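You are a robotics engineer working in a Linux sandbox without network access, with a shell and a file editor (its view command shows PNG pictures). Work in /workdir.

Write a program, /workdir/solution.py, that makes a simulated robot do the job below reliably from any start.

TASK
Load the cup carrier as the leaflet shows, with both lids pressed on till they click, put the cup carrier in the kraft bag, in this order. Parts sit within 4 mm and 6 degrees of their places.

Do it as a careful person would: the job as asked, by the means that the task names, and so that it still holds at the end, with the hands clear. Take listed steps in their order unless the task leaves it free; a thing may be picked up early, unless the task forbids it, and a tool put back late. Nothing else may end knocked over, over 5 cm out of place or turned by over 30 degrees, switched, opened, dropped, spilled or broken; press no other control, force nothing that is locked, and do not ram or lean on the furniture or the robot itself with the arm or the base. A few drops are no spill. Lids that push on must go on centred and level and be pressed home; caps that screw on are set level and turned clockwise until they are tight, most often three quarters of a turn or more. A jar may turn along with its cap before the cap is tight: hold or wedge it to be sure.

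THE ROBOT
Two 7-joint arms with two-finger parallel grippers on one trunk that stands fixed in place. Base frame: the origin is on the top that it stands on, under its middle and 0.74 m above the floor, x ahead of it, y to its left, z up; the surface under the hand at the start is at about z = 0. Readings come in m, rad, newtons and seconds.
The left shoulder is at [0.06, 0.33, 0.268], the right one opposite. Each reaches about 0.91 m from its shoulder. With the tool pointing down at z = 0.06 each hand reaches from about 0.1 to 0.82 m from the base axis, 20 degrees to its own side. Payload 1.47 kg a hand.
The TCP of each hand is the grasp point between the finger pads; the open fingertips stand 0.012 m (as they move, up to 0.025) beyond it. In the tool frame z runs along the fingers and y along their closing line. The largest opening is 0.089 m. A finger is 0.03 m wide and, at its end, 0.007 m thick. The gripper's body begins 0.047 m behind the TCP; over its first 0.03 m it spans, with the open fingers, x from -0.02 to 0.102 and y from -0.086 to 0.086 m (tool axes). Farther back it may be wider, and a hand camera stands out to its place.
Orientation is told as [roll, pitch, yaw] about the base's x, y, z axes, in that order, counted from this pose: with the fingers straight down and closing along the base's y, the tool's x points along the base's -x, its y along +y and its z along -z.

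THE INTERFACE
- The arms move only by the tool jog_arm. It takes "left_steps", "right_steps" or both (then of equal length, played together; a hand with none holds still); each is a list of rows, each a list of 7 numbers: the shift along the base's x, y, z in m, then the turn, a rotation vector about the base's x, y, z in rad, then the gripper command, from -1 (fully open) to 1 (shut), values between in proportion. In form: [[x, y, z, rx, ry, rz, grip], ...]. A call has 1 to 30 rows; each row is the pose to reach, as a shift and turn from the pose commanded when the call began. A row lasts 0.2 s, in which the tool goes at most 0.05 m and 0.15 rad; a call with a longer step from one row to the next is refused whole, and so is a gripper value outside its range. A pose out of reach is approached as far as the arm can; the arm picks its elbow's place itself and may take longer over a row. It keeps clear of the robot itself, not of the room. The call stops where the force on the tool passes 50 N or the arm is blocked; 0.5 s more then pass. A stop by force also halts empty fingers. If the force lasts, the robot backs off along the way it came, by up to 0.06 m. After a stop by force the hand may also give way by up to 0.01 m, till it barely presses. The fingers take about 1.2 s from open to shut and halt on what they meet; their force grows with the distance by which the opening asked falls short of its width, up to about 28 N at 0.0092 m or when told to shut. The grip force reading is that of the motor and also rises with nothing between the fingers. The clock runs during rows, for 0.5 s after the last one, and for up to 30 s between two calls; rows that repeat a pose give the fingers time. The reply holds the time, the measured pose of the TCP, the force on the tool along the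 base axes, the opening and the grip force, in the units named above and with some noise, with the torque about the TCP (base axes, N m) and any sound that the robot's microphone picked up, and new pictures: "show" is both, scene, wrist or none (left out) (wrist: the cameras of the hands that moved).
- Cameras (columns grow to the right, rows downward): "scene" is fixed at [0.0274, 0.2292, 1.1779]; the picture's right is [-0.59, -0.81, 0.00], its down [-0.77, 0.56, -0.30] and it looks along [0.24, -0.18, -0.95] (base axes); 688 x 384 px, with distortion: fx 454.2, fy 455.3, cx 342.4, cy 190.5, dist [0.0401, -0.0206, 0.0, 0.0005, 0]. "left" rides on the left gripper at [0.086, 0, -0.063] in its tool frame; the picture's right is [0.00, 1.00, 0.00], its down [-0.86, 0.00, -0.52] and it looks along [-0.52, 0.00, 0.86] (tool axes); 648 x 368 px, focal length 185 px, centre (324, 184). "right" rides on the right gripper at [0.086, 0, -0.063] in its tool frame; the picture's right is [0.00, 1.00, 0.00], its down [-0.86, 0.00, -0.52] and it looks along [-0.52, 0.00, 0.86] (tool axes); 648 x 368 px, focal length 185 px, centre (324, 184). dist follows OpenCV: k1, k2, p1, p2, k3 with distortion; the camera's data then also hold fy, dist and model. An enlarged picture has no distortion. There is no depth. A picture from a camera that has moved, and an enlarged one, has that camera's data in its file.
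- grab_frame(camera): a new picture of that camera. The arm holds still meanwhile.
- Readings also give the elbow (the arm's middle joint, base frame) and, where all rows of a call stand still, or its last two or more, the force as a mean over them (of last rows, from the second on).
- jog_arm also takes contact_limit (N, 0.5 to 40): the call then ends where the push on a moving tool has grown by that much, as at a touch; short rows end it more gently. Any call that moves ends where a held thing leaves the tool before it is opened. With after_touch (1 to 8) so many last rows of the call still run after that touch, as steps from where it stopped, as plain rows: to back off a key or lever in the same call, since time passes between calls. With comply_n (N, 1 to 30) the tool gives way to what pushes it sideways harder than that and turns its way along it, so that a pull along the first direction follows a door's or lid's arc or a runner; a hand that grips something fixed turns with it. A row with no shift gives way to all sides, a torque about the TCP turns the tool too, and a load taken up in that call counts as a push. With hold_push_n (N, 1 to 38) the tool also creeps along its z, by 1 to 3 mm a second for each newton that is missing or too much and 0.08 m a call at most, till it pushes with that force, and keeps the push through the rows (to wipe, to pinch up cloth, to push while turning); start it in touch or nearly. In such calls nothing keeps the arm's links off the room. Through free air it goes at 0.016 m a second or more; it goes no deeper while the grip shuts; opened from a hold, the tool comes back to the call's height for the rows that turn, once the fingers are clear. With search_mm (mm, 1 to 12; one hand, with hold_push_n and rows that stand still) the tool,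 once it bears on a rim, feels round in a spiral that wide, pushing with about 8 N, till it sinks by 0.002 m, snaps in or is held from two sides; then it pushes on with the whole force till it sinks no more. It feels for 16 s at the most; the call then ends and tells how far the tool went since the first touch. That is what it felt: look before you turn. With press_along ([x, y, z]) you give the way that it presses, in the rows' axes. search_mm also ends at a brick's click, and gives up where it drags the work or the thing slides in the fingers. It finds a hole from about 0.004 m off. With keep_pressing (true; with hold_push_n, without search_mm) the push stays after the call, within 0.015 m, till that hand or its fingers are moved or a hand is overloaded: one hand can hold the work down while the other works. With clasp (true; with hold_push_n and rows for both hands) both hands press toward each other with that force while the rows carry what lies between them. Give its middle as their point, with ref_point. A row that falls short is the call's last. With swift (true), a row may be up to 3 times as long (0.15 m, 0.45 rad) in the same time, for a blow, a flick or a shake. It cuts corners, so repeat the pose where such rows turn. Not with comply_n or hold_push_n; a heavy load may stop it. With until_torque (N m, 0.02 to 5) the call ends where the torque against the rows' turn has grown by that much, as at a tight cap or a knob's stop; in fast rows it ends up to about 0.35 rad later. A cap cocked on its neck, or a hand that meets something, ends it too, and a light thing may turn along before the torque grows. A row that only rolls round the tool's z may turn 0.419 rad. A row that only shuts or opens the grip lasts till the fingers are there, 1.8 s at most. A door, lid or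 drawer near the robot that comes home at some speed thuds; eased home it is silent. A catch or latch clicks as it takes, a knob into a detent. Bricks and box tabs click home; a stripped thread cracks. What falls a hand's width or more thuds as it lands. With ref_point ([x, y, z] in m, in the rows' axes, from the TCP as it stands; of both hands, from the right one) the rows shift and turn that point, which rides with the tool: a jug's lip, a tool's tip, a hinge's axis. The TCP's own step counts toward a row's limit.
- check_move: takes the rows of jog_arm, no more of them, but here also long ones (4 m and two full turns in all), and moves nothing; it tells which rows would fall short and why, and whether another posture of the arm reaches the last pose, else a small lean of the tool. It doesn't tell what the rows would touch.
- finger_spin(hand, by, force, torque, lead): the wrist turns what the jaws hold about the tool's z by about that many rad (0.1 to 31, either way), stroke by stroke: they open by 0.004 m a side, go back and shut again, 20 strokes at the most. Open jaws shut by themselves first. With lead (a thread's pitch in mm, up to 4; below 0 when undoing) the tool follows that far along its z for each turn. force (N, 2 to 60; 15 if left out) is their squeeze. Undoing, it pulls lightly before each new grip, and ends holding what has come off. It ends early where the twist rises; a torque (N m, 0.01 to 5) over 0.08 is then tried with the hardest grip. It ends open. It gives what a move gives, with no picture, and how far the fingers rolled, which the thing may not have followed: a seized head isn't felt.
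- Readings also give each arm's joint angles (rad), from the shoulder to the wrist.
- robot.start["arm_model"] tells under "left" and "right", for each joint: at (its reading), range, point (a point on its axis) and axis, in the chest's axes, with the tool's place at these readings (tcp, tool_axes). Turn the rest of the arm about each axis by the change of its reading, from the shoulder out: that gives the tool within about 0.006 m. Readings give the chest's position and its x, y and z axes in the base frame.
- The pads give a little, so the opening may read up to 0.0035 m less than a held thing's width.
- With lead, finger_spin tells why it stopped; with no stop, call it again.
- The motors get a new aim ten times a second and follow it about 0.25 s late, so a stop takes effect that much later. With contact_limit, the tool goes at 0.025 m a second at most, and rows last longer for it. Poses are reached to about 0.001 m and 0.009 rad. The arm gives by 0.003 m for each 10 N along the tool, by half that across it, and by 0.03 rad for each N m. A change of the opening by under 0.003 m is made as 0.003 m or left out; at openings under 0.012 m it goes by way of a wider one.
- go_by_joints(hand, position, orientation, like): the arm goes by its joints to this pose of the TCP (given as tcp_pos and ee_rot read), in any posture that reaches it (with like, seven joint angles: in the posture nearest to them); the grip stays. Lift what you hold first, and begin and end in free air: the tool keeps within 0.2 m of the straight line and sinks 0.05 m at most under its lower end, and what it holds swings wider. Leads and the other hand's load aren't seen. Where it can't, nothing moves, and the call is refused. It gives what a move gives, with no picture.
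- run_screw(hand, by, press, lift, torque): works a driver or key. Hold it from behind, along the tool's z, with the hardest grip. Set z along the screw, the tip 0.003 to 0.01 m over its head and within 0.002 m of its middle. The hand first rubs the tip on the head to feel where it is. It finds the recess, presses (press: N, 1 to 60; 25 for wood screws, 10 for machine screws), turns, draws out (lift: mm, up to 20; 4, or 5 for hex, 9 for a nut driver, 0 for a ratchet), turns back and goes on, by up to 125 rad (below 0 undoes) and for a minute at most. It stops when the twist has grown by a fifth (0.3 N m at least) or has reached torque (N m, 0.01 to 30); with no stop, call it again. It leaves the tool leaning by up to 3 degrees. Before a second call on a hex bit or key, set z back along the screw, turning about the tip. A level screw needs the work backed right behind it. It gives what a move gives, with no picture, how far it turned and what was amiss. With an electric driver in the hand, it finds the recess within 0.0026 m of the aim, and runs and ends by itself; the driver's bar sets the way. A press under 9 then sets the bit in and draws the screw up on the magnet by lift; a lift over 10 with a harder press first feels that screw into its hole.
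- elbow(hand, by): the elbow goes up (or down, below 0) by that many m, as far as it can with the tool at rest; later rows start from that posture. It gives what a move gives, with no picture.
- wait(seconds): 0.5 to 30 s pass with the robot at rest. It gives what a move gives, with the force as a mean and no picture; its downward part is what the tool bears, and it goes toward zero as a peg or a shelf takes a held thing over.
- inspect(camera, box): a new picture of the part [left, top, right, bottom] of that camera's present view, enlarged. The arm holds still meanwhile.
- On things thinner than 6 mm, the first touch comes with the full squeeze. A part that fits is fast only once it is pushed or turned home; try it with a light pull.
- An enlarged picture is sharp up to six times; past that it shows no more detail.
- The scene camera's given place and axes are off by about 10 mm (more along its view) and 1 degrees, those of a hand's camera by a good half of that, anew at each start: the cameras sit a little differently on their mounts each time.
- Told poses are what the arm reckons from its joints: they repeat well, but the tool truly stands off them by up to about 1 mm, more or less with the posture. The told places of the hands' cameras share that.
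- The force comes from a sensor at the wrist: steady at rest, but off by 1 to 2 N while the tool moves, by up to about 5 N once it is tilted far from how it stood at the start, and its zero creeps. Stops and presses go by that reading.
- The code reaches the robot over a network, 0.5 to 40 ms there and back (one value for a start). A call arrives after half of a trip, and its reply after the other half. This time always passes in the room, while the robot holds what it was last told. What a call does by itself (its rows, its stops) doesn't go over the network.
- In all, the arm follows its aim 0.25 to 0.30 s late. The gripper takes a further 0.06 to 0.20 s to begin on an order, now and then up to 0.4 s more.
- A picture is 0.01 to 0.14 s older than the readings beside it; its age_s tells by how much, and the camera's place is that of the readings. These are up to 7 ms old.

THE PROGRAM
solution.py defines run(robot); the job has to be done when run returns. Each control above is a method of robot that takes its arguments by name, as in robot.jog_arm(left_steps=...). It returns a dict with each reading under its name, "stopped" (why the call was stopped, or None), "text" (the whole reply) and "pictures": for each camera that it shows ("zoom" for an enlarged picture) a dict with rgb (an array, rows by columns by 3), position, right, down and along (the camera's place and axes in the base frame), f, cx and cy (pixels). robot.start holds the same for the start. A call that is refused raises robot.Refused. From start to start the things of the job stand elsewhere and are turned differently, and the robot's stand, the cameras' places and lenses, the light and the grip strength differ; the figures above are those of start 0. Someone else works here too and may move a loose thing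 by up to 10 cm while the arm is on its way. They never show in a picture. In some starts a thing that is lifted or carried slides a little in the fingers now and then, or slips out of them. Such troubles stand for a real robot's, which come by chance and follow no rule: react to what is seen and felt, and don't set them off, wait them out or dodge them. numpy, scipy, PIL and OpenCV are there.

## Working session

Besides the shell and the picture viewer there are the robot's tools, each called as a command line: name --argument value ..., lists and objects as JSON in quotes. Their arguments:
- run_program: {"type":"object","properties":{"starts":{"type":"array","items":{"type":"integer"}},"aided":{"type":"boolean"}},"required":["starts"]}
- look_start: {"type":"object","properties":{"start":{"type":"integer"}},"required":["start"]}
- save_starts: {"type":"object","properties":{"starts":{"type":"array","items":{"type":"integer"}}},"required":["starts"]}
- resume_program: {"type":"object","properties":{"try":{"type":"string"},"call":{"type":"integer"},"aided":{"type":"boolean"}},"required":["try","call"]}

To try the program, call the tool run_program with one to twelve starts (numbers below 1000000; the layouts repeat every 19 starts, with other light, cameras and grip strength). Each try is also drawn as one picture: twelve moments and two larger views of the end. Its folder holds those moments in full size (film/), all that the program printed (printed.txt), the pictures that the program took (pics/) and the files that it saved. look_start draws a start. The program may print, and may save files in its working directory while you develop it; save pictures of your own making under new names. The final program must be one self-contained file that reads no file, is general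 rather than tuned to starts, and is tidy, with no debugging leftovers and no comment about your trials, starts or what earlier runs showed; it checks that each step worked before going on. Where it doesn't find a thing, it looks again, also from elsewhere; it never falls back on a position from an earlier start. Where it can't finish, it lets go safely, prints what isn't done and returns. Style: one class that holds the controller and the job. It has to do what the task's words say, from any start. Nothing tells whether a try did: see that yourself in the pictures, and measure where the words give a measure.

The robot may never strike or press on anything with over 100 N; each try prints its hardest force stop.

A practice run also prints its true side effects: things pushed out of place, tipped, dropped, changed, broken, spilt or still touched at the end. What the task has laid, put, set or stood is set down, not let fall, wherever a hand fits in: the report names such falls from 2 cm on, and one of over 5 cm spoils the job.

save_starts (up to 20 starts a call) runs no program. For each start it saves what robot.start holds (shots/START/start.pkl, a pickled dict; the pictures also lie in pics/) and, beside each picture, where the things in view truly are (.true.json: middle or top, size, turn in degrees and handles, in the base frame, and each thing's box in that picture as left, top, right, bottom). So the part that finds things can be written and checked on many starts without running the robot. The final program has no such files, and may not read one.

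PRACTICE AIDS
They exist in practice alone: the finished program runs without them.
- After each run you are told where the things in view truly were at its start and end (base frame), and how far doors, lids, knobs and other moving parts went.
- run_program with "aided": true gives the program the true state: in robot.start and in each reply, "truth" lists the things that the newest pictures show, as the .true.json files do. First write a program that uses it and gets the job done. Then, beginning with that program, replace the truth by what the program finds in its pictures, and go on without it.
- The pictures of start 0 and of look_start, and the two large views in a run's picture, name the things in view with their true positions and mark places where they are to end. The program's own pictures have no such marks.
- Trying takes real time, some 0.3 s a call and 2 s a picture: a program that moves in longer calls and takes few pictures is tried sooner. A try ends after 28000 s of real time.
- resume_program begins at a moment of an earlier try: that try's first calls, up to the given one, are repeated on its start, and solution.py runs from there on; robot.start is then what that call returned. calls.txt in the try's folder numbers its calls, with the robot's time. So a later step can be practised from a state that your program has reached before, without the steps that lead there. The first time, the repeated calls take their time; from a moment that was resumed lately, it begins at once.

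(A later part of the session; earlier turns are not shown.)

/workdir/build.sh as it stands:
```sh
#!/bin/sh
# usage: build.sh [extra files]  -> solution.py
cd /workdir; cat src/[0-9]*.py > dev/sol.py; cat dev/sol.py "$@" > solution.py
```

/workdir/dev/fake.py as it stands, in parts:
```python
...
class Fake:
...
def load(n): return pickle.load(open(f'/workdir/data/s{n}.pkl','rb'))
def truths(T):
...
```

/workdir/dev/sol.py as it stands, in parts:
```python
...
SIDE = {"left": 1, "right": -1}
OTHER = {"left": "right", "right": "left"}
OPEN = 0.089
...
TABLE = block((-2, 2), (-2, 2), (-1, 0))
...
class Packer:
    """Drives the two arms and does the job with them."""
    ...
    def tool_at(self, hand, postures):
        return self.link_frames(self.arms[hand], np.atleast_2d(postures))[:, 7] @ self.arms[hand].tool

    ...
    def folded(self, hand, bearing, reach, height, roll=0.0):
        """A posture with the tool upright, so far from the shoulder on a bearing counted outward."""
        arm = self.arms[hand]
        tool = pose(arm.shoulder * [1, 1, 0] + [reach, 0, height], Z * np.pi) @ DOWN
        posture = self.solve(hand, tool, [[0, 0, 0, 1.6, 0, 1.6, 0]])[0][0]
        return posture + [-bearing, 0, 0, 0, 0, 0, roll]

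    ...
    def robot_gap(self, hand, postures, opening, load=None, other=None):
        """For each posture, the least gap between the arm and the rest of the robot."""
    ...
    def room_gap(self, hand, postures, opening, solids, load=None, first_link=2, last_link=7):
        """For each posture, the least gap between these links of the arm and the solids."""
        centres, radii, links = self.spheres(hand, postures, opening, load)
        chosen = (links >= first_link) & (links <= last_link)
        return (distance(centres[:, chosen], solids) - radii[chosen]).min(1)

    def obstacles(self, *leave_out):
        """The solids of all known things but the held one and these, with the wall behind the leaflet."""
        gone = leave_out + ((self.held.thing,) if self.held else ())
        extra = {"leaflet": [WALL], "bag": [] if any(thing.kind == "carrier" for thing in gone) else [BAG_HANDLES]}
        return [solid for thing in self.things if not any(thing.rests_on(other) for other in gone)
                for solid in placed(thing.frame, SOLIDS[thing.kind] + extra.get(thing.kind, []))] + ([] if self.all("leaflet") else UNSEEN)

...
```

```bash
cd /workdir && cat src/70_job.py dev/trace.py dev/fake.py
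```

```text
    # ------------------------------------------------------------------------------ handling

    def rise(self):
        """Take the working hand straight up to where it can travel."""
        hand = self.working
        tool = self.tool(hand)
        up = HOVER[self.held.thing.kind] - (tool @ self.held.grasp)[2, 3] if self.held else self.hover - tool[2, 3]
        if up > 0.002:
            self.glide(hand, pose(Z * up) @ tool, 0.02 if self.held else 0.03)

    def still_held(self):
        """Update the frame of the held thing; tells whether the fingers still have it."""
        held = self.held
        if self.reply[self.working + "_grip_width"] < held.width - 0.004:
            self.held = None
            raise Missing(held.thing)
        held.thing.frame = self.tool(self.working) @ held.grasp

    def measure_grasp(self, view):
        held = self.held
        self.still_held()
        if self.fit(held.thing, [self.close_up(view, held.thing)], 0.003, GRIPPED, view.tool[:3, :3]) > 0.25:
            held.grasp = np.linalg.inv(view.tool) @ held.thing.frame
        self.still_held()

    def take(self, thing, plan):
        """Pick a thing up as planned."""
        hand, way = plan.hand, plan.way
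        thing.frame = thing.frame @ np.linalg.inv(upright(thing.frame, way.point)) @ plan.pick.tool @ np.linalg.inv(way.tool)
        self.use(hand)
        self.grip(hand, way.spread)
        if not self.travel(hand, plan.pick.above):
            raise Unfinished(f"the {hand} arm finds no way to a {thing.kind}")
        self.hover = self.tool(hand)[2, 3]
        for up in (0.04, 0):
            self.watch(thing)
            if not self.glide(hand, pose(Z * up) @ upright(thing.frame, way.point) @ way.tool, 0.02 if up else 0.005,
                              **({} if up else {"contact_limit": 5})):
                raise Missing(thing)
        width = self.grip(hand, max(way.width - 0.011, 0))
        if abs(width - way.width) > 0.004:
            self.grip(hand, way.spread)
            raise Missing(thing)
        grasp = np.linalg.inv(self.tool(hand)) @ thing.frame
        grasp[1, 3] -= moved(grasp, way.point)[1]
        thing.base, thing.place = None, thing.frame
        self.held = SimpleNamespace(thing=thing, way=way, width=width, grasp=grasp, beads=self.load_beads(thing, grasp),
                                    lean=0.12 if thing.kind in ("cup", "carrier") else 0.5)
        self.measure_grasp(self.look())
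        self.rise()
        self.still_held()

    def put(self, place, base, seat):
        """Set the held thing into a seat of another thing, or of the table, and let go."""
        hand, held, thing = self.working, self.held, self.held.thing
        goal = Thing(thing.kind, seat, base)
        goal.frame = place.tool @ np.linalg.inv(held.way.tool)
        if not self.travel(hand, place.above):
            self.still_held()
            raise Unfinished(f"the {hand} arm finds no way on with a {thing.kind}")
        self.hover = self.tool(hand)[2, 3]
        for up in (APPROACH[thing.kind] if base else 0.03, -0.004):
            self.still_held()
            self.measure_grasp(self.watch(base) if base else self.look())
            self.glide(hand, pose(Z * up) @ goal.frame @ np.linalg.inv(held.grasp), 0.02 if up > 0 else 0.005,
                       **({} if up > 0 else {"contact_limit": WEIGHT.get(thing.kind, 0) + 4}))
        self.still_held()
        if thing.frame[2, 3] - goal.frame[2, 3] > 0.004:
            self.rise()
            return
        if thing.kind == "lid" and base:
            goal.place = goal.place @ pose(-Z * 0.005)
            for force in (22, 28, 34):
                self.call("jog_arm", **{hand + "_steps": [[0, 0, 0, 0, 0, 0, 1 - 2 * self.opening[hand] / OPEN]] * 6},
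                          hold_push_n=force, press_along=[0, 0, -1])
                if "snap" in self.reply["text"]:
                    break
        self.grip(hand, held.way.width + RELEASE)
        self.held, thing.base, thing.place = None, base, goal.place
        self.rise()
        self.watch(thing)

    # ------------------------------------------------------------------------------ the job

    def seats(self, thing):
        """The places, each a base and a pose in it, where a thing may end."""
        if thing.kind == "carrier":
            return [(self.all("bag")[0], pose((x, 0, 0.001), Z * np.pi / 2)) for x in (0, 0.012)]
        if thing.kind == "lid":
            seats = [(cup, pose(Z * 0.115)) for cup in self.all("cup")]
        else:
            seats = [(self.all("carrier")[0], pose(seat)) for seat in SEATS[thing.kind]]
        if thing.kind == "cup":
            return [seats[thing.colour == "green"]]
        return [(base, seat) for base, seat in seats
                if not any(other is not thing and other.base is base and np.linalg.norm(other.place[:2, 3] - seat[:2, 3]) < 0.01 for other in self.things)]

    def seated(self, thing):
        leeway = 0.025 if thing.kind == "carrier" else 0.0035
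        return any(thing.base is base and thing.place[2, 2] > np.cos(0.09)
                   and np.abs(thing.place[:3, 3] - seat[:3, 3] + Z * 0.005 * (thing.kind == "lid")).max() < leeway for base, seat in self.seats(thing))

    def advance(self, thing):
        """Do the next move toward seating a thing."""
        seats = self.seats(thing)
        targets = [base.frame @ seat for base, seat in seats]
        if self.held:
            plan = self.plan(thing, targets, [(self.working, self.held.way, SimpleNamespace(merit=1))])
            if not plan:
                raise Unfinished("no place")
        else:
            plan = self.plan(thing, targets, self.picks(thing))
            if thing.kind != "carrier" and (not plan or plan.place.margin < 0.08):
                spot, shift = self.plan_carrier_shift(thing, seats)
                if shift:
                    self.take(self.all("carrier")[0], shift)
                    self.put(shift.place, None, spot)
                    return
            if not plan:
                raise Unfinished(f"no hand can bring a {thing.kind} to its place")
            self.take(thing, plan)
        self.put(plan.place, *seats[plan.number])

    def deliver(self, thing):
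        self.vouched = []
        for _ in range(10):
            try:
                self.advance(thing)
            except Missing as missing:
                self.rise()
                for other in missing.args:
                    needed = other is thing or any(base.rests_on(other) for base, _ in self.seats(thing))
                    if not self.find_again(other) and needed:
                        raise Unfinished(f"a {other.kind} is gone")
            if self.seated(thing):
                return
        raise Unfinished(f"a {thing.kind} does not go into its place")

    def work(self):
        try:
            self.survey()
            for kind in ("vial", "napkin", "cup", "lid", "straw", "carrier"):
                for thing in sorted(self.all(kind), key=lambda thing: thing.colour != "red"):
                    self.deliver(thing)
            self.park(self.working)
        except Unfinished as reason:
            print("Not finished:", reason)


def run(robot):
    Packer(robot).work()


# ---- development trace
import pickle, time, traceback, sys
np.set_printoptions(precision=1, suppress=True, linewidth=200)
NAMES = {'cup carrier': 'carrier', 'black tea cup': 'cup', 'green tea cup': 'cup', 'syrup vial': 'vial', 'paper-wrapped straw': 'straw',
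         'napkin bundle': 'napkin', 'sip lid': 'lid', 'kraft bag': 'bag', 'leaflet': 'leaflet', 'straw stand': 'stand'}
MID = dict(carrier=0.0885, cup=0.0575, vial=0.035, straw=0.075, napkin=0.045, lid=0.01, bag=0.075, leaflet=0.133, stand=0.02)


class Spy:
    def __init__(s, robot, log):
        s.r, s.log, s.truth, s.start, s.Refused, s.n, s.time = robot, log, [], robot.start, robot.Refused, 0, 0

    def __getattr__(s, name):
        def f(**kw):
            s.n += 1
            try: r = getattr(s.r, name)(**kw)
            except s.Refused as e:
                s.log('  REFUSED', name, str(e)[:200]); raise
            s.time = r.get('time', s.time)
            if r.get('truth') is not None and r.get('pictures'): s.truth = r['truth']
            heard = [l for l in r['text'].split('\n') if l.startswith('heard')]
            if r['stopped'] or heard or 'hold_push_n' in kw:
                h = 'left' if 'left_steps' in kw or kw.get('hand') == 'left' else 'right'
                s.log('  ', name, str(r['stopped'])[:110], heard, np.array(r.get(h + '_tcp_pos', 0)) * 1e3, r.get(h + '_contact_force'), r.get(h + '_grip_width'))
            return r
        return f


class Traced(Packer):
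    def __init__(s, robot):
        s.file = open('trace.txt', 'w'); s.fits = []; s.depth = 0; s.quiet = False
        super().__init__(Spy(robot, s.log))

    def log(s, *a):
        print('%4d %5.0f' % (s.robot.n, s.robot.time), *a, file=s.file, flush=True)

    def err(s, thing):
        c = moved(thing.frame, Z * MID[thing.kind])
        T = [t for t in s.robot.truth if NAMES.get(t['name']) == thing.kind]
        if not T: return ''
        t = min(T, key=lambda t: np.linalg.norm(c - t['centre']))
        return 'err %s tilt %.1f/%s' % ((c - t['centre']) * 1e3, np.degrees(np.arccos(min(thing.frame[2, 2], 1))), t.get('tilt'))

    def fit(s, thing, views, reach, leeway=STANDING, axes=np.eye(3)):
        before = thing.frame
        state = [(t.kind, t.frame, t is thing) for t in s.things]
        q = super().fit(thing, views, reach, leeway, axes)
        if len(views) == 1 and not s.quiet:
            zoom = views[0].focal > 190
            n = sum(len(e) for _, e in s.sightings(thing, views))
            if zoom or n > 0.3 * len(EDGES[thing.kind]):
                d = (moved(thing.frame, Z * MID[thing.kind]) - moved(before, Z * MID[thing.kind])) @ axes * 1e3
                if zoom or q < 0.36:
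                    s.log('   fit#%d' % len(s.fits), 'HELD' if leeway is GRIPPED else 'zoom' if zoom else 'wide', thing.kind, 'q %.2f n %d' % (q, n), 'd', d, np.degrees(turn_between(before, thing.frame) @ axes), s.err(thing))
                s.fits.append(dict(kind=thing.kind, before=before, after=thing.frame, view=views[0], reach=reach, leeway=leeway, axes=axes, q=q, state=state,
                                   mounts={h: m.copy() for h, m in s.mounts.items()}, truth=s.robot.truth, call=s.robot.n))
        return q

    def survey(s):
        super().survey()
        s.log('survey', [(t.kind, t.colour, (t.frame[:3, 3] * 1e3).round().tolist()) for t in s.things])

    def take(s, thing, plan):
        s.log('TAKE', thing.kind, plan.hand, 'tilt %.0f' % np.degrees(np.arcsin(plan.way.tool[:3, 2] @ np.cross(plan.way.tool[:3, 1], Z))), 'margins %.2f %.2f' % (plan.pick.margin, plan.place.margin), thing.frame[:3, 3] * 1e3)
        super().take(thing, plan)

    def put(s, place, base, seat):
        thing = s.held.thing
        s.log('PUT', thing.kind, base and base.kind, 'width %.4f' % s.held.width)
        super().put(place, base, seat)
        s.log('  done' if not s.held else '  NOT IN', thing.place[:3, 3] * 1e3)

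    def find_again(s, thing):
        before = thing.frame
        s.log('FIND AGAIN', thing.kind); print('find again', thing.kind, s.robot.n)
        r = super().find_again(thing)
        s.log('  found', r, (thing.frame[:3, 3] - before[:3, 3]) * 1e3); return r


def run(robot):
    c = Traced(robot)
    try: c.work()
    except Exception:
        traceback.print_exc(file=c.file); traceback.print_exc(limit=-2, file=sys.stdout)
    finally:
        for f in c.fits:
            if not isinstance(f['view'], dict): f['view'] = vars(f['view'])
        pickle.dump(c.fits, open('fits.pkl', 'wb')); c.file.close()
import pickle,sys,json,numpy as np
sys.path.insert(0,'/workdir/dev')
np.set_printoptions(precision=3,suppress=True,linewidth=200)
class Fake:
    class Refused(Exception): pass
    def __init__(s,n): s.start=pickle.load(open(f'/workdir/shots/{n}/start.pkl','rb'))
def load(n): return pickle.load(open(f'/workdir/data/s{n}.pkl','rb'))
def truths(T):
    import sol
    K={'cup carrier':'carrier','black tea cup':'cup','green tea cup':'cup','syrup vial':'vial','paper-wrapped straw':'straw','napkin bundle':'napkin','sip lid':'lid','kraft bag':'bag','leaflet':'leaflet','straw stand':'stand'}
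    out=[]
    for t in T:
        if t['name'] not in K: continue
        k=K[t['name']]
        if k=='bag':
            c=np.array(t['corners']); d=c[2]-c[1]; f=sol.pose((*c.mean(0)[:2],0),sol.Z*np.arctan2(d[1],d[0]))
        else: f=sol.pose((*t['centre'][:2],t['foot_top_z'][0]),sol.Z*np.radians(t['yaw']))
        if not any(o.kind==k and np.linalg.norm(o.frame[:2,3]-f[:2,3])<0.02 for o in out):
            out.append(sol.Thing(k,f,colour={'black':'red','green':'green'}.get(t['name'][:5])))
    return out
def views(D,tags='ab'):
    import sol
    return [sol.View(e['hand'],e['pic'],e['tool'],sol.OPEN) for e in D['log'] if e['tag'] in tags]
def overlay(c,view,things,box=None,scale=1,gam=0.7,reach=0.002):
    import sol,cv2
    im=(255*(view.rgb[:,:,::-1]/255.)**gam).astype(np.uint8); o=np.zeros(2)
    if box is not None: o=np.array(box[:2]); im=im[box[1]:box[3],box[0]:box[2]]
    im=cv2.resize(im,None,fx=scale,fy=scale,interpolation=cv2.INTER_CUBIC)
    for t in things:
        for v,e in c.sightings(t,[view]):
            e=sol.turned(t.frame,e); px,_=c.project(v,e['point']); m,con,ef=c.match(v,e,reach)
            for p,mm,cc,f in zip(px,m,con,ef):
                ok=cc>0.15 and abs(mm)<max(0.8,0.0008*np.linalg.norm(f))
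                cv2.circle(im,tuple(np.rint(((p-o+0.5)*scale-0.5)*16).astype(int)),20,(0,255,0) if ok else (255,0,255),-1,cv2.LINE_AA,4)
    return im
def sheet(ims,n,out='/tmp/o.png'):
    import cv2
    H=max(i.shape[0] for i in ims);W=max(i.shape[1] for i in ims)
    l=[cv2.copyMakeBorder(i,0,H-i.shape[0],0,W-i.shape[1],cv2.BORDER_CONSTANT) for i in ims]
    while len(l)%n: l.append(np.zeros_like(l[0]))
    cv2.imwrite(out,np.vstack([np.hstack(l[i:i+n]) for i in range(0,len(l),n)]))
def fits(run):
    import sol,glob
    F=pickle.load(open(glob.glob(f'/workdir/runs/{int(run):03d}_*')[0]+'/fits.pkl','rb'))
    for f in F:
        v=sol.View.__new__(sol.View); v.__dict__.update(f['view']); f['view']=v
    return F
def restore(f,c=None,key='before'):
    import sol
    c=c or sol.Packer(Fake(0)); c.mounts=f['mounts']; c.things=[sol.Thing(k,fr) for k,fr,me in f['state'] if not me]
    t=sol.Thing(f['kind'],f[key]); c.things.append(t); return c,t
```

View /workdir/start0/pics/000_scene.png

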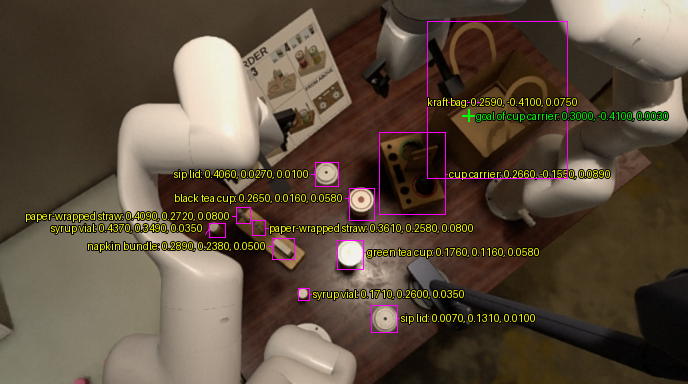

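```bash
cd /workdir && ls runs/ runs/015_start0 | head -60; cat runs/015_start0/trace.txt | cut -c1-200; ls dev; cat dev/pl.py dev/par.sh dev/d1.py
```

```text
runs/:
002_start0
003_start5
004_start5
005_start5
006_start5
007_start5
008_start5
009_start3
010_start4
010_start7
011_start0
011_start1
011_start10
011_start2
011_start3
011_start5
011_start6
011_start8
011_start9
012_start11
012_start12
012_start13
012_start14
012_start15
012_start16
012_start17
012_start18
013_start0
014_start0
015_start0
016_start0
017_start0
018_start0

runs/015_start0:
calls.txt
film
film.png
fits.pkl
pics
printed.txt
solution.py
trace.txt
  96   116 survey [('leaflet', None, [612.0, 60.0, -0.0]), ('bag', None, [255.0, -409.0, -0.0]), ('carrier', None, [267.0, -154.0, -0.0]), ('stand', None, [337.0, 252.0, -0.0]), ('cup', 'red', [265.0,
  96   116 TAKE vial left tilt 17 margins 1.00 0.95 [436.7 349.6   0. ]
 101   133    fit#3 zoom vial q 0.78 n 71 d [0.  0.2 0. ] [ 0. -0. -0.] err [-0.1  1.2  0. ] tilt 0.0/0
 105   136    fit#6 zoom vial q 0.75 n 73 d [0.2 0.3 0.1] [ 0. -0. -0.] err [-0.4  0.6  0.1] tilt 0.0/0
 110   141    fit#7 HELD vial q 0.70 n 56 d [ 0.5 -0.1 -0.7] [ 0.  -0.1 -0. ] err [0.3 0.6 0.6] tilt 0.1/0
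 111   144 PUT vial carrier width 0.0220
 115   147    fit#12 zoom carrier q 0.88 n 207 d [ 0.2  0.  -0. ] [ 0.  -0.   0.1] err [ 1.4  1.4 -0.5] tilt 0.0/0
 116   147    fit#13 HELD vial q 0.57 n 57 d [-0.1 -0.1 -0.3] [ 0.  -0.1 -0. ] err [1.1 0.  1. ] tilt 0.5/0
 120   150    fit#17 zoom carrier q 0.87 n 141 d [ 0.2  0.1 -0.1] [ 0.  -0.  -0.1] err [ 1.2  0.8 -0.6] tilt 0.0/0
 121   150    fit#18 HELD vial q 0.71 n 56 d [ 0.5  0.  -0.2] [ 0. -0. -0.] err [ 0.7 -0.2  1.2] tilt 0.2/0
 122   153    jog_arm stopped in row 11 (left hand): the force on the tool changed by as much as was asked; the commanded pose now l [] [ 323.9 -135.5   91.9] [-0.1, 0.1, 0.8] 0.022
 127   158    fit#23 zoom vial q 0.82 n 43 d [-0.2  1.   0.1] [-0. -0. -0.] err [ 0.   0.6 -0. ] tilt 0.0/0
 127   158   done [48.5 36.9 12.1]
 127   158 TAKE vial left tilt 26 margins 0.97 0.95 [172. 261.  -0.]
 132   165    fit#26 zoom vial q 0.78 n 71 d [-0.1 -0.1  0. ] [-0. -0.  0.] err [-0.   0.3  0. ] tilt 0.0/0
 136   168    fit#29 zoom vial q 0.66 n 75 d [-0.  -0.1  0. ] [-0. -0.  0.] err [-0.1  0.6  0.1] tilt 0.0/0
 141   173    fit#30 HELD vial q 0.59 n 59 d [ 0.2  0.1 -0.6] [-0.  -0.2  0. ] err [0.2 0.4 0.5] tilt 0.2/0
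 142   176 PUT vial carrier width 0.0220
 146   180    fit#34 zoom carrier q 0.76 n 207 d [-0.1  0.2  0. ] [-0.  -0.  -0.2] err [ 0.6  0.9 -0.6] tilt 0.0/0
 147   180    fit#35 HELD vial q 0.48 n 59 d [ 0.8 -0.1 -0.2] [ 0.   0.1 -0. ] err [0.3 0.6 0.9] tilt 0.3/0
 151   184    fit#38 zoom carrier q 0.82 n 173 d [-0.1  0.1 -0.1] [ 0.  -0.  -0.1] err [ 0.7  0.9 -0.6] tilt 0.0/0
 152   184    fit#39 HELD vial q 0.65 n 59 d [ 0.3  0.1 -0.7] [-0.  -0.3  0. ] err [-0.2  0.5  1.3] tilt 0.4/0
 153   187    jog_arm stopped in row 11 (left hand): the force on the tool changed by as much as was asked; the commanded pose now l [] [ 233.1 -105.8   93.9] [0.0, 0.3, 0.9] 0.022
 158   191    fit#42 zoom vial q 0.67 n 43 d [1.3 0.3 0.2] [-0.  0.  0.] err [0.1 0.3 0.1] tilt 0.0/0
 158   191   done [-47.9  36.7  12.2]
 158   191 TAKE napkin left tilt 34 margins 0.55 0.37 [288.9 238.9   4.8]
 163   197    fit#43 zoom napkin q 0.79 n 41 d [-0.   0.4 -0.3] [ 0.   0.  -0.1] err [-0.2  1.1 -0.5] tilt 0.4/0
 167   200    fit#45 zoom napkin q 0.81 n 41 d [-0.8  0.4  0.2] [0. 0. 0.] err [-0.3  1.4 -0.4] tilt 0.4/0
 172   205    fit#46 HELD napkin q 0.47 n 20 d [-0.4 -0.  -0.3] [-0. -0.  0.] err [-0.6  1.5  0.1] tilt 0.5/0
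 173   208 PUT napkin carrier width 0.0468
 178   214    fit#48 zoom carrier q 0.85 n 224 d [ 0.1  0.1 -0. ] [-0.  0. -0.] err [ 0.   1.5 -0.6] tilt 0.0/0
 179   214    fit#49 HELD napkin q 0.48 n 44 d [0.9 0.  0.1] [-0.   0.5  0. ] err [-0.1 -1.2 -0.2] tilt 0.3/0
 183   216    fit#51 zoom carrier q 0.87 n 133 d [ 0.   0.  -0.2] [-0.  0. -0.] err [ 0.4  1.6 -0.9] tilt 0.0/0
 184   216    fit#52 HELD napkin q 0.46 n 44 d [ 0.1 -0.  -0.3] [-0.   0.1  0. ] err [-0.  -1.  -0.1] tilt 0.3/0
 185   220    jog_arm stopped in row 11 (left hand): the force on the tool changed by as much as was asked; the commanded pose now l [] [ 280.4 -116.4  115.8] [0.4, 0.1, 1.3] 0.0468
 190   224    fit#54 zoom napkin q 0.77 n 41 d [ 0.5  1.  -0.4] [-0.1 -0.  -0.1] err [-0.5  0.5 -0.7] tilt 0.1/0
 190   224   done [ 0.2 37.  11.6]
 190   224 TAKE cup left tilt 0 margins 1.00 1.00 [265.7  16.2   0. ]
 195   231    fit#61 zoom cup q 0.94 n 175 d [ 0.2 -0.   0. ] [-0.  0. -0.] err [ 0.6  0.4 -0.5] tilt 0.0/0
 199   234    fit#67 zoom cup q 0.82 n 195 d [ 0. -0.  0.] [-0.  0. -0.] err [ 0.5  0.6 -0.4] tilt 0.0/0
 204   239    fit#68 HELD cup q 0.77 n 187 d [ 0.3  0.3 -0. ] [ 0.   0.1 -0. ] err [ 0.1  0.6 -0.4] tilt 0.1/0
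 205   242 PUT cup carrier width 0.0589
 209   245    fit#73 zoom carrier q 0.77 n 125 d [ 0.  -0.6 -0. ] [-0.   0.  -0.2] err [-0.3  0.6 -0.9] tilt 0.0/0
 210   245    fit#74 HELD cup q 0.81 n 187 d [ 0.5 -0.2  0. ] [ 0.  -0.1  0. ] err [0.4 0.8 0. ] tilt 0.6/1
 214   248    fit#77 zoom carrier q 0.71 n 95 d [-0.3 -0.5  0. ] [-0.   0.  -0.4] err [ 0.   1.1 -0.9] tilt 0.0/0
 215   248    fit#78 HELD cup q 0.81 n 187 d [-0.1  0.3 -0.6] [ 0. -0. -0.] err [-0.1  1.1  0. ] tilt 0.2/0
 216   251    jog_arm stopped in row 11 (left hand): the force on the tool changed by as much as was asked; the commanded pose now l [] [ 213.5 -155.6  128.6] [0.1, 0.2, -1.8] 0.0589
 221   255    fit#83 zoom cup q 0.93 n 173 d [ 0.1 -0.5  0.5] [ 0.   0.1 -0. ] err [0.1 0.8 0.7] tilt 0.1/0
 221   255   done [-51.4 -17.4  12.5]
 221   255 TAKE cup left tilt 0 margins 1.00 0.88 [176.4 115.7  -0. ]
 226   260    fit#88 zoom cup q 0.89 n 177 d [0.  0.1 0. ] [-0.   0.  -0.2] err [ 0.2 -0.2 -0.5] tilt 0.0/0
 230   264    fit#92 zoom cup q 0.86 n 195 d [ 0. -0.  0.] [-0. -0.  0.] err [ 0.1 -0.3 -0.4] tilt 0.0/0
 235   268    fit#93 HELD cup q 0.82 n 187 d [ 0.1  0.3 -0.2] [ 0.   0.2 -0. ] err [ 0.1 -0.4 -0.3] tilt 0.2/0
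 236   271 PUT cup carrier width 0.0592
 240   275    fit#97 zoom carrier q 0.88 n 127 d [-0.3 -0.5 -0. ] [-0.  -0.   0.2] err [ 0.4  0.2 -0.9] tilt 0.0/0
 241   275    fit#98 HELD cup q 0.77 n 187 d [ 0.2 -0.5 -0.1] [-0. -0.  0.] err [0.2 0.8 0.1] tilt 0.0/0
 245   278    fit#101 zoom carrier q 0.85 n 94 d [-0.  -0.2 -0. ] [-0.  -0.  -0.1] err [ 0.2  0.7 -0.9] tilt 0.0/0
 246   278    fit#102 HELD cup q 0.85 n 187 d [-0.  -0.1  0.3] [-0.   0.1  0. ] err [0.2 0.3 0.8] tilt 0.1/0
 247   281    jog_arm stopped in row 11 (left hand): the force on the tool changed by as much as was asked; the commanded pose now l [] [ 310.5 -189.4  129.6] [0.3, -0.2, -1.9] 0.0592
 252   285    fit#106 zoom cup q 0.93 n 173 d [-0.4 -0.7  0.6] [ 0.  -0.2  0. ] err [0.3 0.2 0.6] tilt 0.2/0
 252   285   done [ 51.5 -18.2  12.6]
 252   285 TAKE lid left tilt 0 margins 1.00 0.75 [406.1  27.9   0. ]
 257   290    fit#110 zoom lid q 0.72 n 123 d [ 0.6 -0.5 -0. ] [ 0. -0. -0.] err [ 0.2  0.8 -0. ] tilt 0.0/0
 261   294    fit#112 zoom lid q 0.67 n 125 d [ 0.1 -0.1  0. ] [ 0. -0.  0.] err [-0.   0.6 -0. ] tilt 0.0/0
 266   299    fit#113 HELD lid q 0.68 n 109 d [ 0.   0.1 -0.5] [ 0.   0.4 -0. ] err [0.1 0.7 0.5] tilt 0.4/0
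 267   301 PUT lid cup width 0.0527
 271   304    fit#115 zoom cup q 0.92 n 156 d [ 0.3 -0.   0.1] [-0.1 -0.  -0. ] err [0.2 0.3 0.8] tilt 0.2/0
 272   304    fit#116 HELD lid q 0.50 n 109 d [ 0.2 -0.   0. ] [0.  0.2 0. ] err [0.3 0.  0.6] tilt 1.0/1
 276   306    fit#118 zoom cup q 0.83 n 97 d [ 0.2 -0.2  0.2] [-0.   0.1 -0. ] err [0.2 0.4 0.9] tilt 0.2/0
 277   306    fit#119 HELD lid q 0.56 n 109 d [-0.3 -0.1 -0.2] [0.  0.2 0. ] err [0.2 0.4 1. ] tilt 0.4/0
 278   309    jog_arm stopped in row 7 (left hand): the force on the tool changed by as much as was asked; the commanded pose now li [] [ 312.8 -190.8  158.8] [0.1, -0.3, 0.5] 0.0527
 279   310    jog_arm None [] [ 314.8 -193.4  156.5] [-1.7, 3.6, 21.8] 0.0527
 280   312    jog_arm None [] [ 315.4 -194.2  156.7] [-1.9, 5.0, 27.5] 0.0527
 281   314    jog_arm None [] [ 315.7 -195.   156.6] [-2.1, 6.6, 33.7] 0.0527
 286   318    fit#122 zoom lid q 0.54 n 125 d [ 1.6 -1.8  0.6] [0.  0.1 0. ] err [-0.9  1.1 -2. ] tilt 0.1/7
 286   318   done [ -4.8   1.1 110.6]
 286   318 TAKE lid left tilt 0 margins 0.78 0.75 [ 315.2 -193.9  123. ]
 291   322    fit#125 zoom lid q 0.57 n 125 d [0.2 0.1 0.6] [ 0.1  0.1 -0. ] err [-0.7  0.8 -1.4] tilt 0.1/7
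 295   324    fit#128 zoom lid q 0.49 n 125 d [ 0.5 -0.3  0.5] [0.1 0.1 0. ] err [-0.4  0.6 -1. ] tilt 0.1/7
 300   329    fit#129 HELD lid q 0.53 n 109 d [ 0.5  0.  -0.5] [-0.  -0.3 -0. ] err [ 1.   0.3 -0.5] tilt 0.4/7
 301   331 PUT lid cup width 0.0524
 305   333    fit#131 zoom cup q 0.92 n 163 d [ 0.9  0.  -0.1] [ 0. -0. -0.] err [1.1 0.3 0.8] tilt 0.2/0
 306   333    fit#132 HELD lid q 0.43 n 109 d [ 0.1  0.  -0.2] [-0.  -0.2 -0. ] err [ 0.3  0.4 -0.4] tilt 0.9/8
 310   335    fit#134 zoom cup q 0.85 n 100 d [ 0.1 -0.2  0.2] [-0.  0.  0.] err [1.  0.5 1. ] tilt 0.2/0
 311   335    fit#135 HELD lid q 0.47 n 109 d [ 0.2 -0.1 -0.3] [-0.  -0.3  0. ] err [ 0.1 -0.1  0.3] tilt 0.3/6
 312   338    jog_arm stopped in row 7 (left hand): the force on the tool changed by as much as was asked; the commanded pose now li [] [ 311.4 -191.6  161. ] [0.1, -0.3, 0.0] 0.0524
 313   339    jog_arm None ['heard: snap'] [ 312.7 -193.6  154.4] [-2.4, 4.2, 20.7] 0.0524
 318   343    fit#138 zoom lid q 0.66 n 125 d [-0.3 -0.3  0.2] [ 0.  -0.1  0. ] err [-0.1  0.1  0.7] tilt 0.3/0
 318   343   done [  0.1   0.1 110.2]
 318   343 TAKE lid right tilt 0 margins 0.77 0.75 [  6.6 131.3   0. ]
b2.py
ba0.py
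ba1.py
base.py
c1.py
d1.py
e1.py
e2.py
e3.py
e4.py
e5.py
e6.py
fake.py
g1.py
grid.py
kin.py
leaf.py
lidexp.py
lidexp2.py
m1.py
m2.py
m3.py
ovl.py
p1.py
par.sh
pl.py
s1.py
sheet.py
show.py
sol.py
trace.py
x5r.npy
import sys,time; sys.path.insert(0,'dev')
from fake import *; from sol import *
def show(k,p):
    tilt=np.arcsin((p.way.tool[:3,2]@np.cross(p.way.tool[:3,1],Z)))
    return k[:3]+' %s%+.0f %.1f/%.1f'%(p.hand[0],np.degrees(tilt),p.pick.margin,p.place.margin)
for n in map(int,sys.argv[1:]):
    t=time.time(); c=Packer(Fake(n)); c.things=truths(load(n)['truth'])
    of=lambda k:sorted(c.all(k),key=lambda x:x.colour!='red')
    car=of('carrier')[0]; o=[]
    for k in('vial','napkin','cup','lid','straw','carrier'):
        seats=[(u,pose(Z*0.115)) for u in of('cup')] if k=='lid' else [(of('bag')[0],pose((0.015,0,0.003),Z*np.pi/2))] if k=='carrier' else [(car,pose(s)) for s in SEATS[k]]
        for i,x in enumerate(of(k)):
            S=seats[:1] if k=='cup' else seats
            p=c.plan(x,[b.frame@q for b,q in S],c.picks(x))
            if not p or p.place.margin<0.08:
                pk=list(c.picks(x))
                if not pk: o.append('NOPICK')
                else:
                    f,sh=c.plan_carrier_shift(x,S,pk)
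                    if sh:
                        o.append('SHIFT %s %s %d'%(show('',sh),f[:2,3],np.degrees(np.arctan2(f[1,0],f[0,0])))); car.place=f; c.working=sh.hand
                        p=c.plan(x,[b.frame@q for b,q in S],c.picks(x))
                    else: o.append('NOSHIFT')
            if p: c.working=p.hand
            o.append(show(k,p) if p else k+' NONE')
            x.base,x.place=seats.pop(p.number if p else 0)
    print(n,' | '.join(o),round(time.time()-t),flush=True)
#!/bin/sh
export OMP_NUM_THREADS=1 OPENBLAS_NUM_THREADS=1
cd /workdir; python3 $1 0 1 2 3 4 5 6 7 8 9 > /tmp/a.txt 2>&1 &  python3 $1 10 11 12 13 14 15 16 17 18 > /tmp/b.txt 2>&1; wait; cat /tmp/a.txt /tmp/b.txt
import sys,time; sys.path.insert(0,'dev')
from fake import *; from sol import *
cv2.setNumThreads(1)
for n in map(int,sys.argv[1:]):
    c=Packer(Fake(n)); D=load(n); V=views(D); T=truths(D['truth']); c.mounts=pickle.load(open(f'data/m{n}.pkl','rb')); o=[]
    for k,cnt in COUNTS.items():
        F=c.candidates(k,V,np.array([-0.15,-0.75]),np.array([0.8 if k=='leaflet' else 0.62,0.85]),6); good=[];bad=[0]
        for f in F:
            th=Thing(k,f); q=c.fit(th,V,0.02 if k in('leaflet','bag') else 0.006)
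            e=min(np.linalg.norm(th.frame[:2,3]-u.frame[:2,3]) for u in T if u.kind==k)
            (good if e<0.012 else bad).append(q)
        o.append('%s %s/%.2f'%(k[:3],','.join('%.2f'%g for g in good),max(bad)))
    print(n,' | '.join(o),flush=True)
```

```bash
cd /workdir && ./build.sh dev/trace.py && tail -5 runs/015_start0/calls.txt | cut -c1-300; cat runs/015_start0/printed.txt | tail; cat > /tmp/r1.py <<'E'
import sys,time; sys.path.insert(0,'dev')
from fake import *; from sol import *
c=Packer(Fake(0)); c.things=truths(load(0)['truth'])
for hand in SIDE:
  for reach,h in ((0.35,0.5),(0.25,0.55),(0.15,0.58),(0.2,0.5)):
    c.reply[OTHER[hand]+'_joint angles']=c.folded(OTHER[hand],2.8,reach,h).tolist()
    print(hand,reach,h)
    for b in np.arange(-1.6,2.9,0.4):
        q=c.folded(hand,b,reach,h)[None]
        print('   b %.1f'%b, 'robot %.3f'%c.robot_gap(hand,q,OPEN)[0], 'room %.3f'%c.room_gap(hand,q,OPEN,c.obstacles()+[TABLE])[0], c.tool_at(hand,q)[0,:3,3], q[0])
  break
print(c.arms['left'].low,c.arms['left'].high)
E
python3 /tmp/r1.py
```

```text
318 343.4 s inspect
319 346.9 s go_by_joints
320 350.0 s go_by_joints
321 353.1 s go_by_joints
322 354.5 s jog_arm
Not finished: the right arm finds no way to a lid
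left 0.35 0.5
   b -1.6 robot 0.061 room 0.218 [ 0.05 -0.02  0.5 ] [ 1.6   -0.266  0.     1.514  0.     1.894 -0.   ]
   b -1.2 robot 0.150 room 0.209 [0.187 0.004 0.5  ] [ 1.2   -0.266  0.     1.514  0.     1.894 -0.   ]
   b -0.8 robot 0.150 room 0.198 [0.304 0.079 0.5  ] [ 0.8   -0.266  0.     1.514  0.     1.894 -0.   ]
   b -0.4 robot 0.150 room 0.185 [0.382 0.194 0.5  ] [ 0.4   -0.266  0.     1.514  0.     1.894 -0.   ]
   b -0.0 robot 0.150 room 0.145 [0.41 0.33 0.5 ] [ 0.    -0.266  0.     1.514  0.     1.894 -0.   ]
   b 0.4 robot 0.150 room 0.162 [0.382 0.466 0.5  ] [-0.4   -0.266  0.     1.514  0.     1.894 -0.   ]
   b 0.8 robot 0.150 room 0.156 [0.304 0.581 0.5  ] [-0.8   -0.266  0.     1.514  0.     1.894 -0.   ]
   b 1.2 robot 0.150 room 0.156 [0.187 0.656 0.5  ] [-1.2   -0.266  0.     1.514  0.     1.894 -0.   ]
   b 1.6 robot 0.150 room 0.161 [0.05 0.68 0.5 ] [-1.6   -0.266  0.     1.514  0.     1.894 -0.   ]
   b 2.0 robot 0.150 room 0.171 [-0.086  0.648  0.5  ] [-2.    -0.266  0.     1.514  0.     1.894 -0.   ]
   b 2.4 robot 0.150 room 0.184 [-0.198  0.567  0.5  ] [-2.4   -0.266  0.     1.514  0.     1.894 -0.   ]
   b 2.8 robot 0.150 room 0.197 [-0.27   0.447  0.5  ] [-2.8   -0.266  0.     1.514  0.     1.894 -0.   ]
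left 0.25 0.55
   b -1.6 robot 0.073 room 0.218 [0.053 0.08  0.55 ] [ 1.6   -0.451  0.     1.484  0.     2.109 -0.   ]
   b -1.2 robot 0.124 room 0.209 [0.151 0.097 0.55 ] [ 1.2   -0.451  0.     1.484  0.     2.109 -0.   ]
   b -0.8 robot 0.124 room 0.198 [0.234 0.151 0.55 ] [ 0.8   -0.451  0.     1.484  0.     2.109 -0.   ]
   b -0.4 robot 0.124 room 0.185 [0.29  0.233 0.55 ] [ 0.4   -0.451  0.     1.484  0.     2.109 -0.   ]
   b -0.0 robot 0.124 room 0.170 [0.31 0.33 0.55] [ 0.    -0.451  0.     1.484  0.     2.109 -0.   ]
   b 0.4 robot 0.124 room 0.162 [0.29  0.427 0.55 ] [-0.4   -0.451  0.     1.484  0.     2.109 -0.   ]
   b 0.8 robot 0.124 room 0.156 [0.234 0.509 0.55 ] [-0.8   -0.451  0.     1.484  0.     2.109 -0.   ]
   b 1.2 robot 0.124 room 0.156 [0.151 0.563 0.55 ] [-1.2   -0.451  0.     1.484  0.     2.109 -0.   ]
   b 1.6 robot 0.124 room 0.161 [0.053 0.58  0.55 ] [-1.6   -0.451  0.     1.484  0.     2.109 -0.   ]
   b 2.0 robot 0.124 room 0.171 [-0.044  0.557  0.55 ] [-2.    -0.451  0.     1.484  0.     2.109 -0.   ]
   b 2.4 robot 0.124 room 0.184 [-0.124  0.499  0.55 ] [-2.4   -0.451  0.     1.484  0.     2.109 -0.   ]
   b 2.8 robot 0.124 room 0.197 [-0.176  0.414  0.55 ] [-2.8   -0.451  0.     1.484  0.     2.109 -0.   ]
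left 0.15 0.58
   b -1.6 robot 0.097 room 0.218 [0.056 0.18  0.58 ] [ 1.6   -0.613  0.     1.441  0.     2.314 -0.   ]
   b -1.2 robot 0.097 room 0.209 [0.114 0.19  0.58 ] [ 1.2   -0.613  0.     1.441  0.     2.314 -0.   ]
   b -0.8 robot 0.097 room 0.198 [0.164 0.223 0.58 ] [ 0.8   -0.613  0.     1.441  0.     2.314 -0.   ]
   b -0.4 robot 0.097 room 0.185 [0.198 0.272 0.58 ] [ 0.4   -0.613  0.     1.441  0.     2.314 -0.   ]
   b -0.0 robot 0.097 room 0.170 [0.21 0.33 0.58] [ 0.    -0.613  0.     1.441  0.     2.314 -0.   ]
   b 0.4 robot 0.097 room 0.162 [0.198 0.389 0.58 ] [-0.4   -0.613  0.     1.441  0.     2.314 -0.   ]
   b 0.8 robot 0.097 room 0.156 [0.164 0.438 0.58 ] [-0.8   -0.613  0.     1.441  0.     2.314 -0.   ]
   b 1.2 robot 0.097 room 0.156 [0.114 0.47  0.58 ] [-1.2   -0.613  0.     1.441  0.     2.314 -0.   ]
   b 1.6 robot 0.097 room 0.161 [0.056 0.48  0.58 ] [-1.6   -0.613  0.     1.441  0.     2.314 -0.   ]
   b 2.0 robot 0.097 room 0.171 [-0.002  0.467  0.58 ] [-2.    -0.613  0.     1.441  0.     2.314 -0.   ]
   b 2.4 robot 0.097 room 0.184 [-0.051  0.431  0.58 ] [-2.4   -0.613  0.     1.441  0.     2.314 -0.   ]
   b 2.8 robot 0.097 room 0.197 [-0.081  0.38   0.58 ] [-2.8   -0.613  0.     1.441  0.     2.314 -0.   ]
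left 0.2 0.5
   b -1.6 robot 0.099 room 0.218 [0.054 0.13  0.5  ] [ 1.6   -0.701  0.     1.814  0.     2.029 -0.   ]
   b -1.2 robot 0.134 room 0.209 [0.132 0.144 0.5  ] [ 1.2   -0.701  0.     1.814  0.     2.029 -0.   ]
   b -0.8 robot 0.134 room 0.198 [0.199 0.187 0.5  ] [ 0.8   -0.701  0.     1.814  0.     2.029 -0.   ]
   b -0.4 robot 0.134 room 0.185 [0.244 0.252 0.5  ] [ 0.4   -0.701  0.     1.814  0.     2.029 -0.   ]
   b -0.0 robot 0.134 room 0.170 [0.26 0.33 0.5 ] [ 0.    -0.701  0.     1.814  0.     2.029 -0.   ]
   b 0.4 robot 0.134 room 0.162 [0.244 0.408 0.5  ] [-0.4   -0.701  0.     1.814  0.     2.029 -0.   ]
   b 0.8 robot 0.134 room 0.156 [0.199 0.474 0.5  ] [-0.8   -0.701  0.     1.814  0.     2.029 -0.   ]
   b 1.2 robot 0.134 room 0.156 [0.132 0.517 0.5  ] [-1.2   -0.701  0.     1.814  0.     2.029 -0.   ]
   b 1.6 robot 0.134 room 0.161 [0.054 0.53  0.5  ] [-1.6   -0.701  0.     1.814  0.     2.029 -0.   ]
   b 2.0 robot 0.134 room 0.171 [-0.023  0.512  0.5  ] [-2.    -0.701  0.     1.814  0.     2.029 -0.   ]
   b 2.4 robot 0.134 room 0.184 [-0.088  0.465  0.5  ] [-2.4   -0.701  0.     1.814  0.     2.029 -0.   ]
   b 2.8 robot 0.134 room 0.197 [-0.128  0.397  0.5  ] [-2.8   -0.701  0.     1.814  0.     2.029 -0.   ]
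[-3.054 -2.025 -3.054 -0.052 -3.054 -1.658 -3.054] [3.054 2.059 3.054 3.159 3.054 3.107 3.054]
```

```bash
cd /workdir && cat > /tmp/r1.py <<'E'
import sys,time; sys.path.insert(0,'dev')
from fake import *; from sol import *
c=Packer(Fake(0)); c.things=truths(load(0)['truth'])
for hand in ['right']:
  for reach,h in ((0.35,0.5),(0.25,0.55)):
   for roll in (0,2):
    c.reply[OTHER[hand]+'_joint angles']=c.folded(OTHER[hand],2.8,reach,h).tolist()
    print(hand,reach,h)
    for b in np.arange(-1.6,2.9,0.4):
        q=c.folded(hand,b,reach,h,roll)[None]
        print('   b %.1f'%b, 'robot %.3f'%c.robot_gap(hand,q,OPEN)[0], 'room %.3f'%c.room_gap(hand,q,OPEN,c.obstacles()+[TABLE])[0], c.tool_at(hand,q)[0,:3,3], q[0])
print(c.arms['right'].low,c.arms['right'].high)
E
python3 /tmp/r1.py; head -30 runs/015_start0/calls.txt
```

```text
right 0.35 0.5
   b -1.6 robot 0.061 room 0.096 [0.05 0.02 0.5 ] [ 1.6   -0.265 -0.     1.513 -0.     1.894  0.   ]
   b -1.2 robot 0.150 room 0.104 [ 0.187 -0.004  0.5  ] [ 1.2   -0.265 -0.     1.513 -0.     1.894  0.   ]
   b -0.8 robot 0.150 room 0.109 [ 0.304 -0.079  0.5  ] [ 0.8   -0.265 -0.     1.513 -0.     1.894  0.   ]
   b -0.4 robot 0.150 room 0.097 [ 0.383 -0.194  0.5  ] [ 0.4   -0.265 -0.     1.513 -0.     1.894  0.   ]
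   b -0.0 robot 0.150 room 0.079 [ 0.41 -0.33  0.5 ] [-0.    -0.265 -0.     1.513 -0.     1.894  0.   ]
   b 0.4 robot 0.150 room 0.056 [ 0.383 -0.466  0.5  ] [-0.4   -0.265 -0.     1.513 -0.     1.894  0.   ]
   b 0.8 robot 0.150 room 0.031 [ 0.304 -0.581  0.5  ] [-0.8   -0.265 -0.     1.513 -0.     1.894  0.   ]
   b 1.2 robot 0.150 room 0.005 [ 0.187 -0.656  0.5  ] [-1.2   -0.265 -0.     1.513 -0.     1.894  0.   ]
   b 1.6 robot 0.150 room -0.014 [ 0.05 -0.68  0.5 ] [-1.6   -0.265 -0.     1.513 -0.     1.894  0.   ]
   b 2.0 robot 0.150 room -0.010 [-0.085 -0.648  0.5  ] [-2.    -0.265 -0.     1.513 -0.     1.894  0.   ]
   b 2.4 robot 0.150 room 0.005 [-0.198 -0.566  0.5  ] [-2.4   -0.265 -0.     1.513 -0.     1.894  0.   ]
   b 2.8 robot 0.150 room 0.026 [-0.27  -0.447  0.5  ] [-2.8   -0.265 -0.     1.513 -0.     1.894  0.   ]
right 0.35 0.5
   b -1.6 robot 0.075 room 0.096 [0.05 0.02 0.5 ] [ 1.6   -0.265 -0.     1.513 -0.     1.894  2.   ]
   b -1.2 robot 0.149 room 0.104 [ 0.187 -0.004  0.5  ] [ 1.2   -0.265 -0.     1.513 -0.     1.894  2.   ]
   b -0.8 robot 0.149 room 0.109 [ 0.304 -0.079  0.5  ] [ 0.8   -0.265 -0.     1.513 -0.     1.894  2.   ]
   b -0.4 robot 0.149 room 0.097 [ 0.382 -0.194  0.5  ] [ 0.4   -0.265 -0.     1.513 -0.     1.894  2.   ]
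   b -0.0 robot 0.149 room 0.079 [ 0.41 -0.33  0.5 ] [-0.    -0.265 -0.     1.513 -0.     1.894  2.   ]
   b 0.4 robot 0.149 room 0.056 [ 0.383 -0.466  0.5  ] [-0.4   -0.265 -0.     1.513 -0.     1.894  2.   ]
   b 0.8 robot 0.149 room 0.031 [ 0.304 -0.581  0.5  ] [-0.8   -0.265 -0.     1.513 -0.     1.894  2.   ]
   b 1.2 robot 0.149 room 0.005 [ 0.187 -0.656  0.5  ] [-1.2   -0.265 -0.     1.513 -0.     1.894  2.   ]
   b 1.6 robot 0.149 room -0.014 [ 0.05 -0.68  0.5 ] [-1.6   -0.265 -0.     1.513 -0.     1.894  2.   ]
   b 2.0 robot 0.149 room -0.010 [-0.085 -0.648  0.5  ] [-2.    -0.265 -0.     1.513 -0.     1.894  2.   ]
   b 2.4 robot 0.149 room 0.005 [-0.198 -0.566  0.5  ] [-2.4   -0.265 -0.     1.513 -0.     1.894  2.   ]
   b 2.8 robot 0.149 room 0.026 [-0.269 -0.447  0.5  ] [-2.8   -0.265 -0.     1.513 -0.     1.894  2.   ]
right 0.25 0.55
   b -1.6 robot 0.073 room 0.090 [ 0.053 -0.08   0.55 ] [ 1.6   -0.451  0.     1.483 -0.     2.109  0.   ]
   b -1.2 robot 0.124 room 0.104 [ 0.151 -0.097  0.55 ] [ 1.2   -0.451  0.     1.483 -0.     2.109  0.   ]
   b -0.8 robot 0.124 room 0.109 [ 0.234 -0.151  0.55 ] [ 0.8   -0.451  0.     1.483 -0.     2.109  0.   ]
   b -0.4 robot 0.124 room 0.097 [ 0.29  -0.233  0.55 ] [ 0.4   -0.451  0.     1.483 -0.     2.109  0.   ]
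   b -0.0 robot 0.124 room 0.079 [ 0.31 -0.33  0.55] [-0.    -0.451  0.     1.483 -0.     2.109  0.   ]
   b 0.4 robot 0.124 room 0.056 [ 0.29  -0.427  0.55 ] [-0.4   -0.451  0.     1.483 -0.     2.109  0.   ]
   b 0.8 robot 0.124 room 0.031 [ 0.234 -0.509  0.55 ] [-0.8   -0.451  0.     1.483 -0.     2.109  0.   ]
   b 1.2 robot 0.124 room 0.005 [ 0.151 -0.563  0.55 ] [-1.2   -0.451  0.     1.483 -0.     2.109  0.   ]
   b 1.6 robot 0.124 room -0.014 [ 0.053 -0.58   0.55 ] [-1.6   -0.451  0.     1.483 -0.     2.109  0.   ]
   b 2.0 robot 0.124 room -0.010 [-0.044 -0.557  0.55 ] [-2.    -0.451  0.     1.483 -0.     2.109  0.   ]
   b 2.4 robot 0.124 room 0.003 [-0.124 -0.499  0.55 ] [-2.4   -0.451  0.     1.483 -0.     2.109  0.   ]
   b 2.8 robot 0.124 room 0.020 [-0.175 -0.414  0.55 ] [-2.8   -0.451  0.     1.483 -0.     2.109  0.   ]
right 0.25 0.55
   b -1.6 robot 0.073 room 0.090 [ 0.053 -0.08   0.55 ] [ 1.6   -0.451  0.     1.483 -0.     2.109  2.   ]
   b -1.2 robot 0.124 room 0.104 [ 0.151 -0.097  0.55 ] [ 1.2   -0.451  0.     1.483 -0.     2.109  2.   ]
   b -0.8 robot 0.124 room 0.109 [ 0.234 -0.151  0.55 ] [ 0.8   -0.451  0.     1.483 -0.     2.109  2.   ]
   b -0.4 robot 0.124 room 0.097 [ 0.29  -0.232  0.55 ] [ 0.4   -0.451  0.     1.483 -0.     2.109  2.   ]
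   b -0.0 robot 0.124 room 0.079 [ 0.31 -0.33  0.55] [-0.    -0.451  0.     1.483 -0.     2.109  2.   ]
   b 0.4 robot 0.124 room 0.056 [ 0.29  -0.427  0.55 ] [-0.4   -0.451  0.     1.483 -0.     2.109  2.   ]
   b 0.8 robot 0.124 room 0.031 [ 0.234 -0.509  0.55 ] [-0.8   -0.451  0.     1.483 -0.     2.109  2.   ]
   b 1.2 robot 0.124 room 0.005 [ 0.151 -0.563  0.55 ] [-1.2   -0.451  0.     1.483 -0.     2.109  2.   ]
   b 1.6 robot 0.124 room -0.014 [ 0.053 -0.58   0.55 ] [-1.6   -0.451  0.     1.483 -0.     2.109  2.   ]
   b 2.0 robot 0.124 room -0.010 [-0.044 -0.557  0.55 ] [-2.    -0.451  0.     1.483 -0.     2.109  2.   ]
   b 2.4 robot 0.124 room 0.003 [-0.124 -0.499  0.55 ] [-2.4   -0.451  0.     1.483 -0.     2.109  2.   ]
   b 2.8 robot 0.124 room 0.020 [-0.175 -0.414  0.55 ] [-2.8   -0.451  0.     1.483 -0.     2.109  2.   ]
[-3.054 -2.025 -3.054 -0.052 -3.054 -1.658 -3.054] [3.054 2.059 3.054 3.159 3.054 3.107 3.054]
1 4.7 s go_by_joints
2 7.8 s go_by_joints
3 9.8 s go_by_joints
4 10.9 s wait
5 10.9 s grab_frame
6 13.0 s go_by_joints
7 14.0 s wait
8 14.0 s grab_frame
9 16.1 s go_by_joints
10 17.1 s wait
11 17.1 s grab_frame
12 19.5 s go_by_joints
13 20.6 s wait
14 20.6 s grab_frame
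15 22.5 s go_by_joints
16 23.5 s wait
17 23.5 s grab_frame
18 25.4 s go_by_joints
19 26.4 s wait
20 26.4 s grab_frame
21 28.4 s go_by_joints
22 29.4 s wait
23 29.4 s grab_frame
24 31.8 s go_by_joints
25 32.9 s wait
26 32.9 s grab_frame
27 34.9 s go_by_joints
28 36.0 s wait
29 36.0 s grab_frame
30 38.0 s go_by_joints
```

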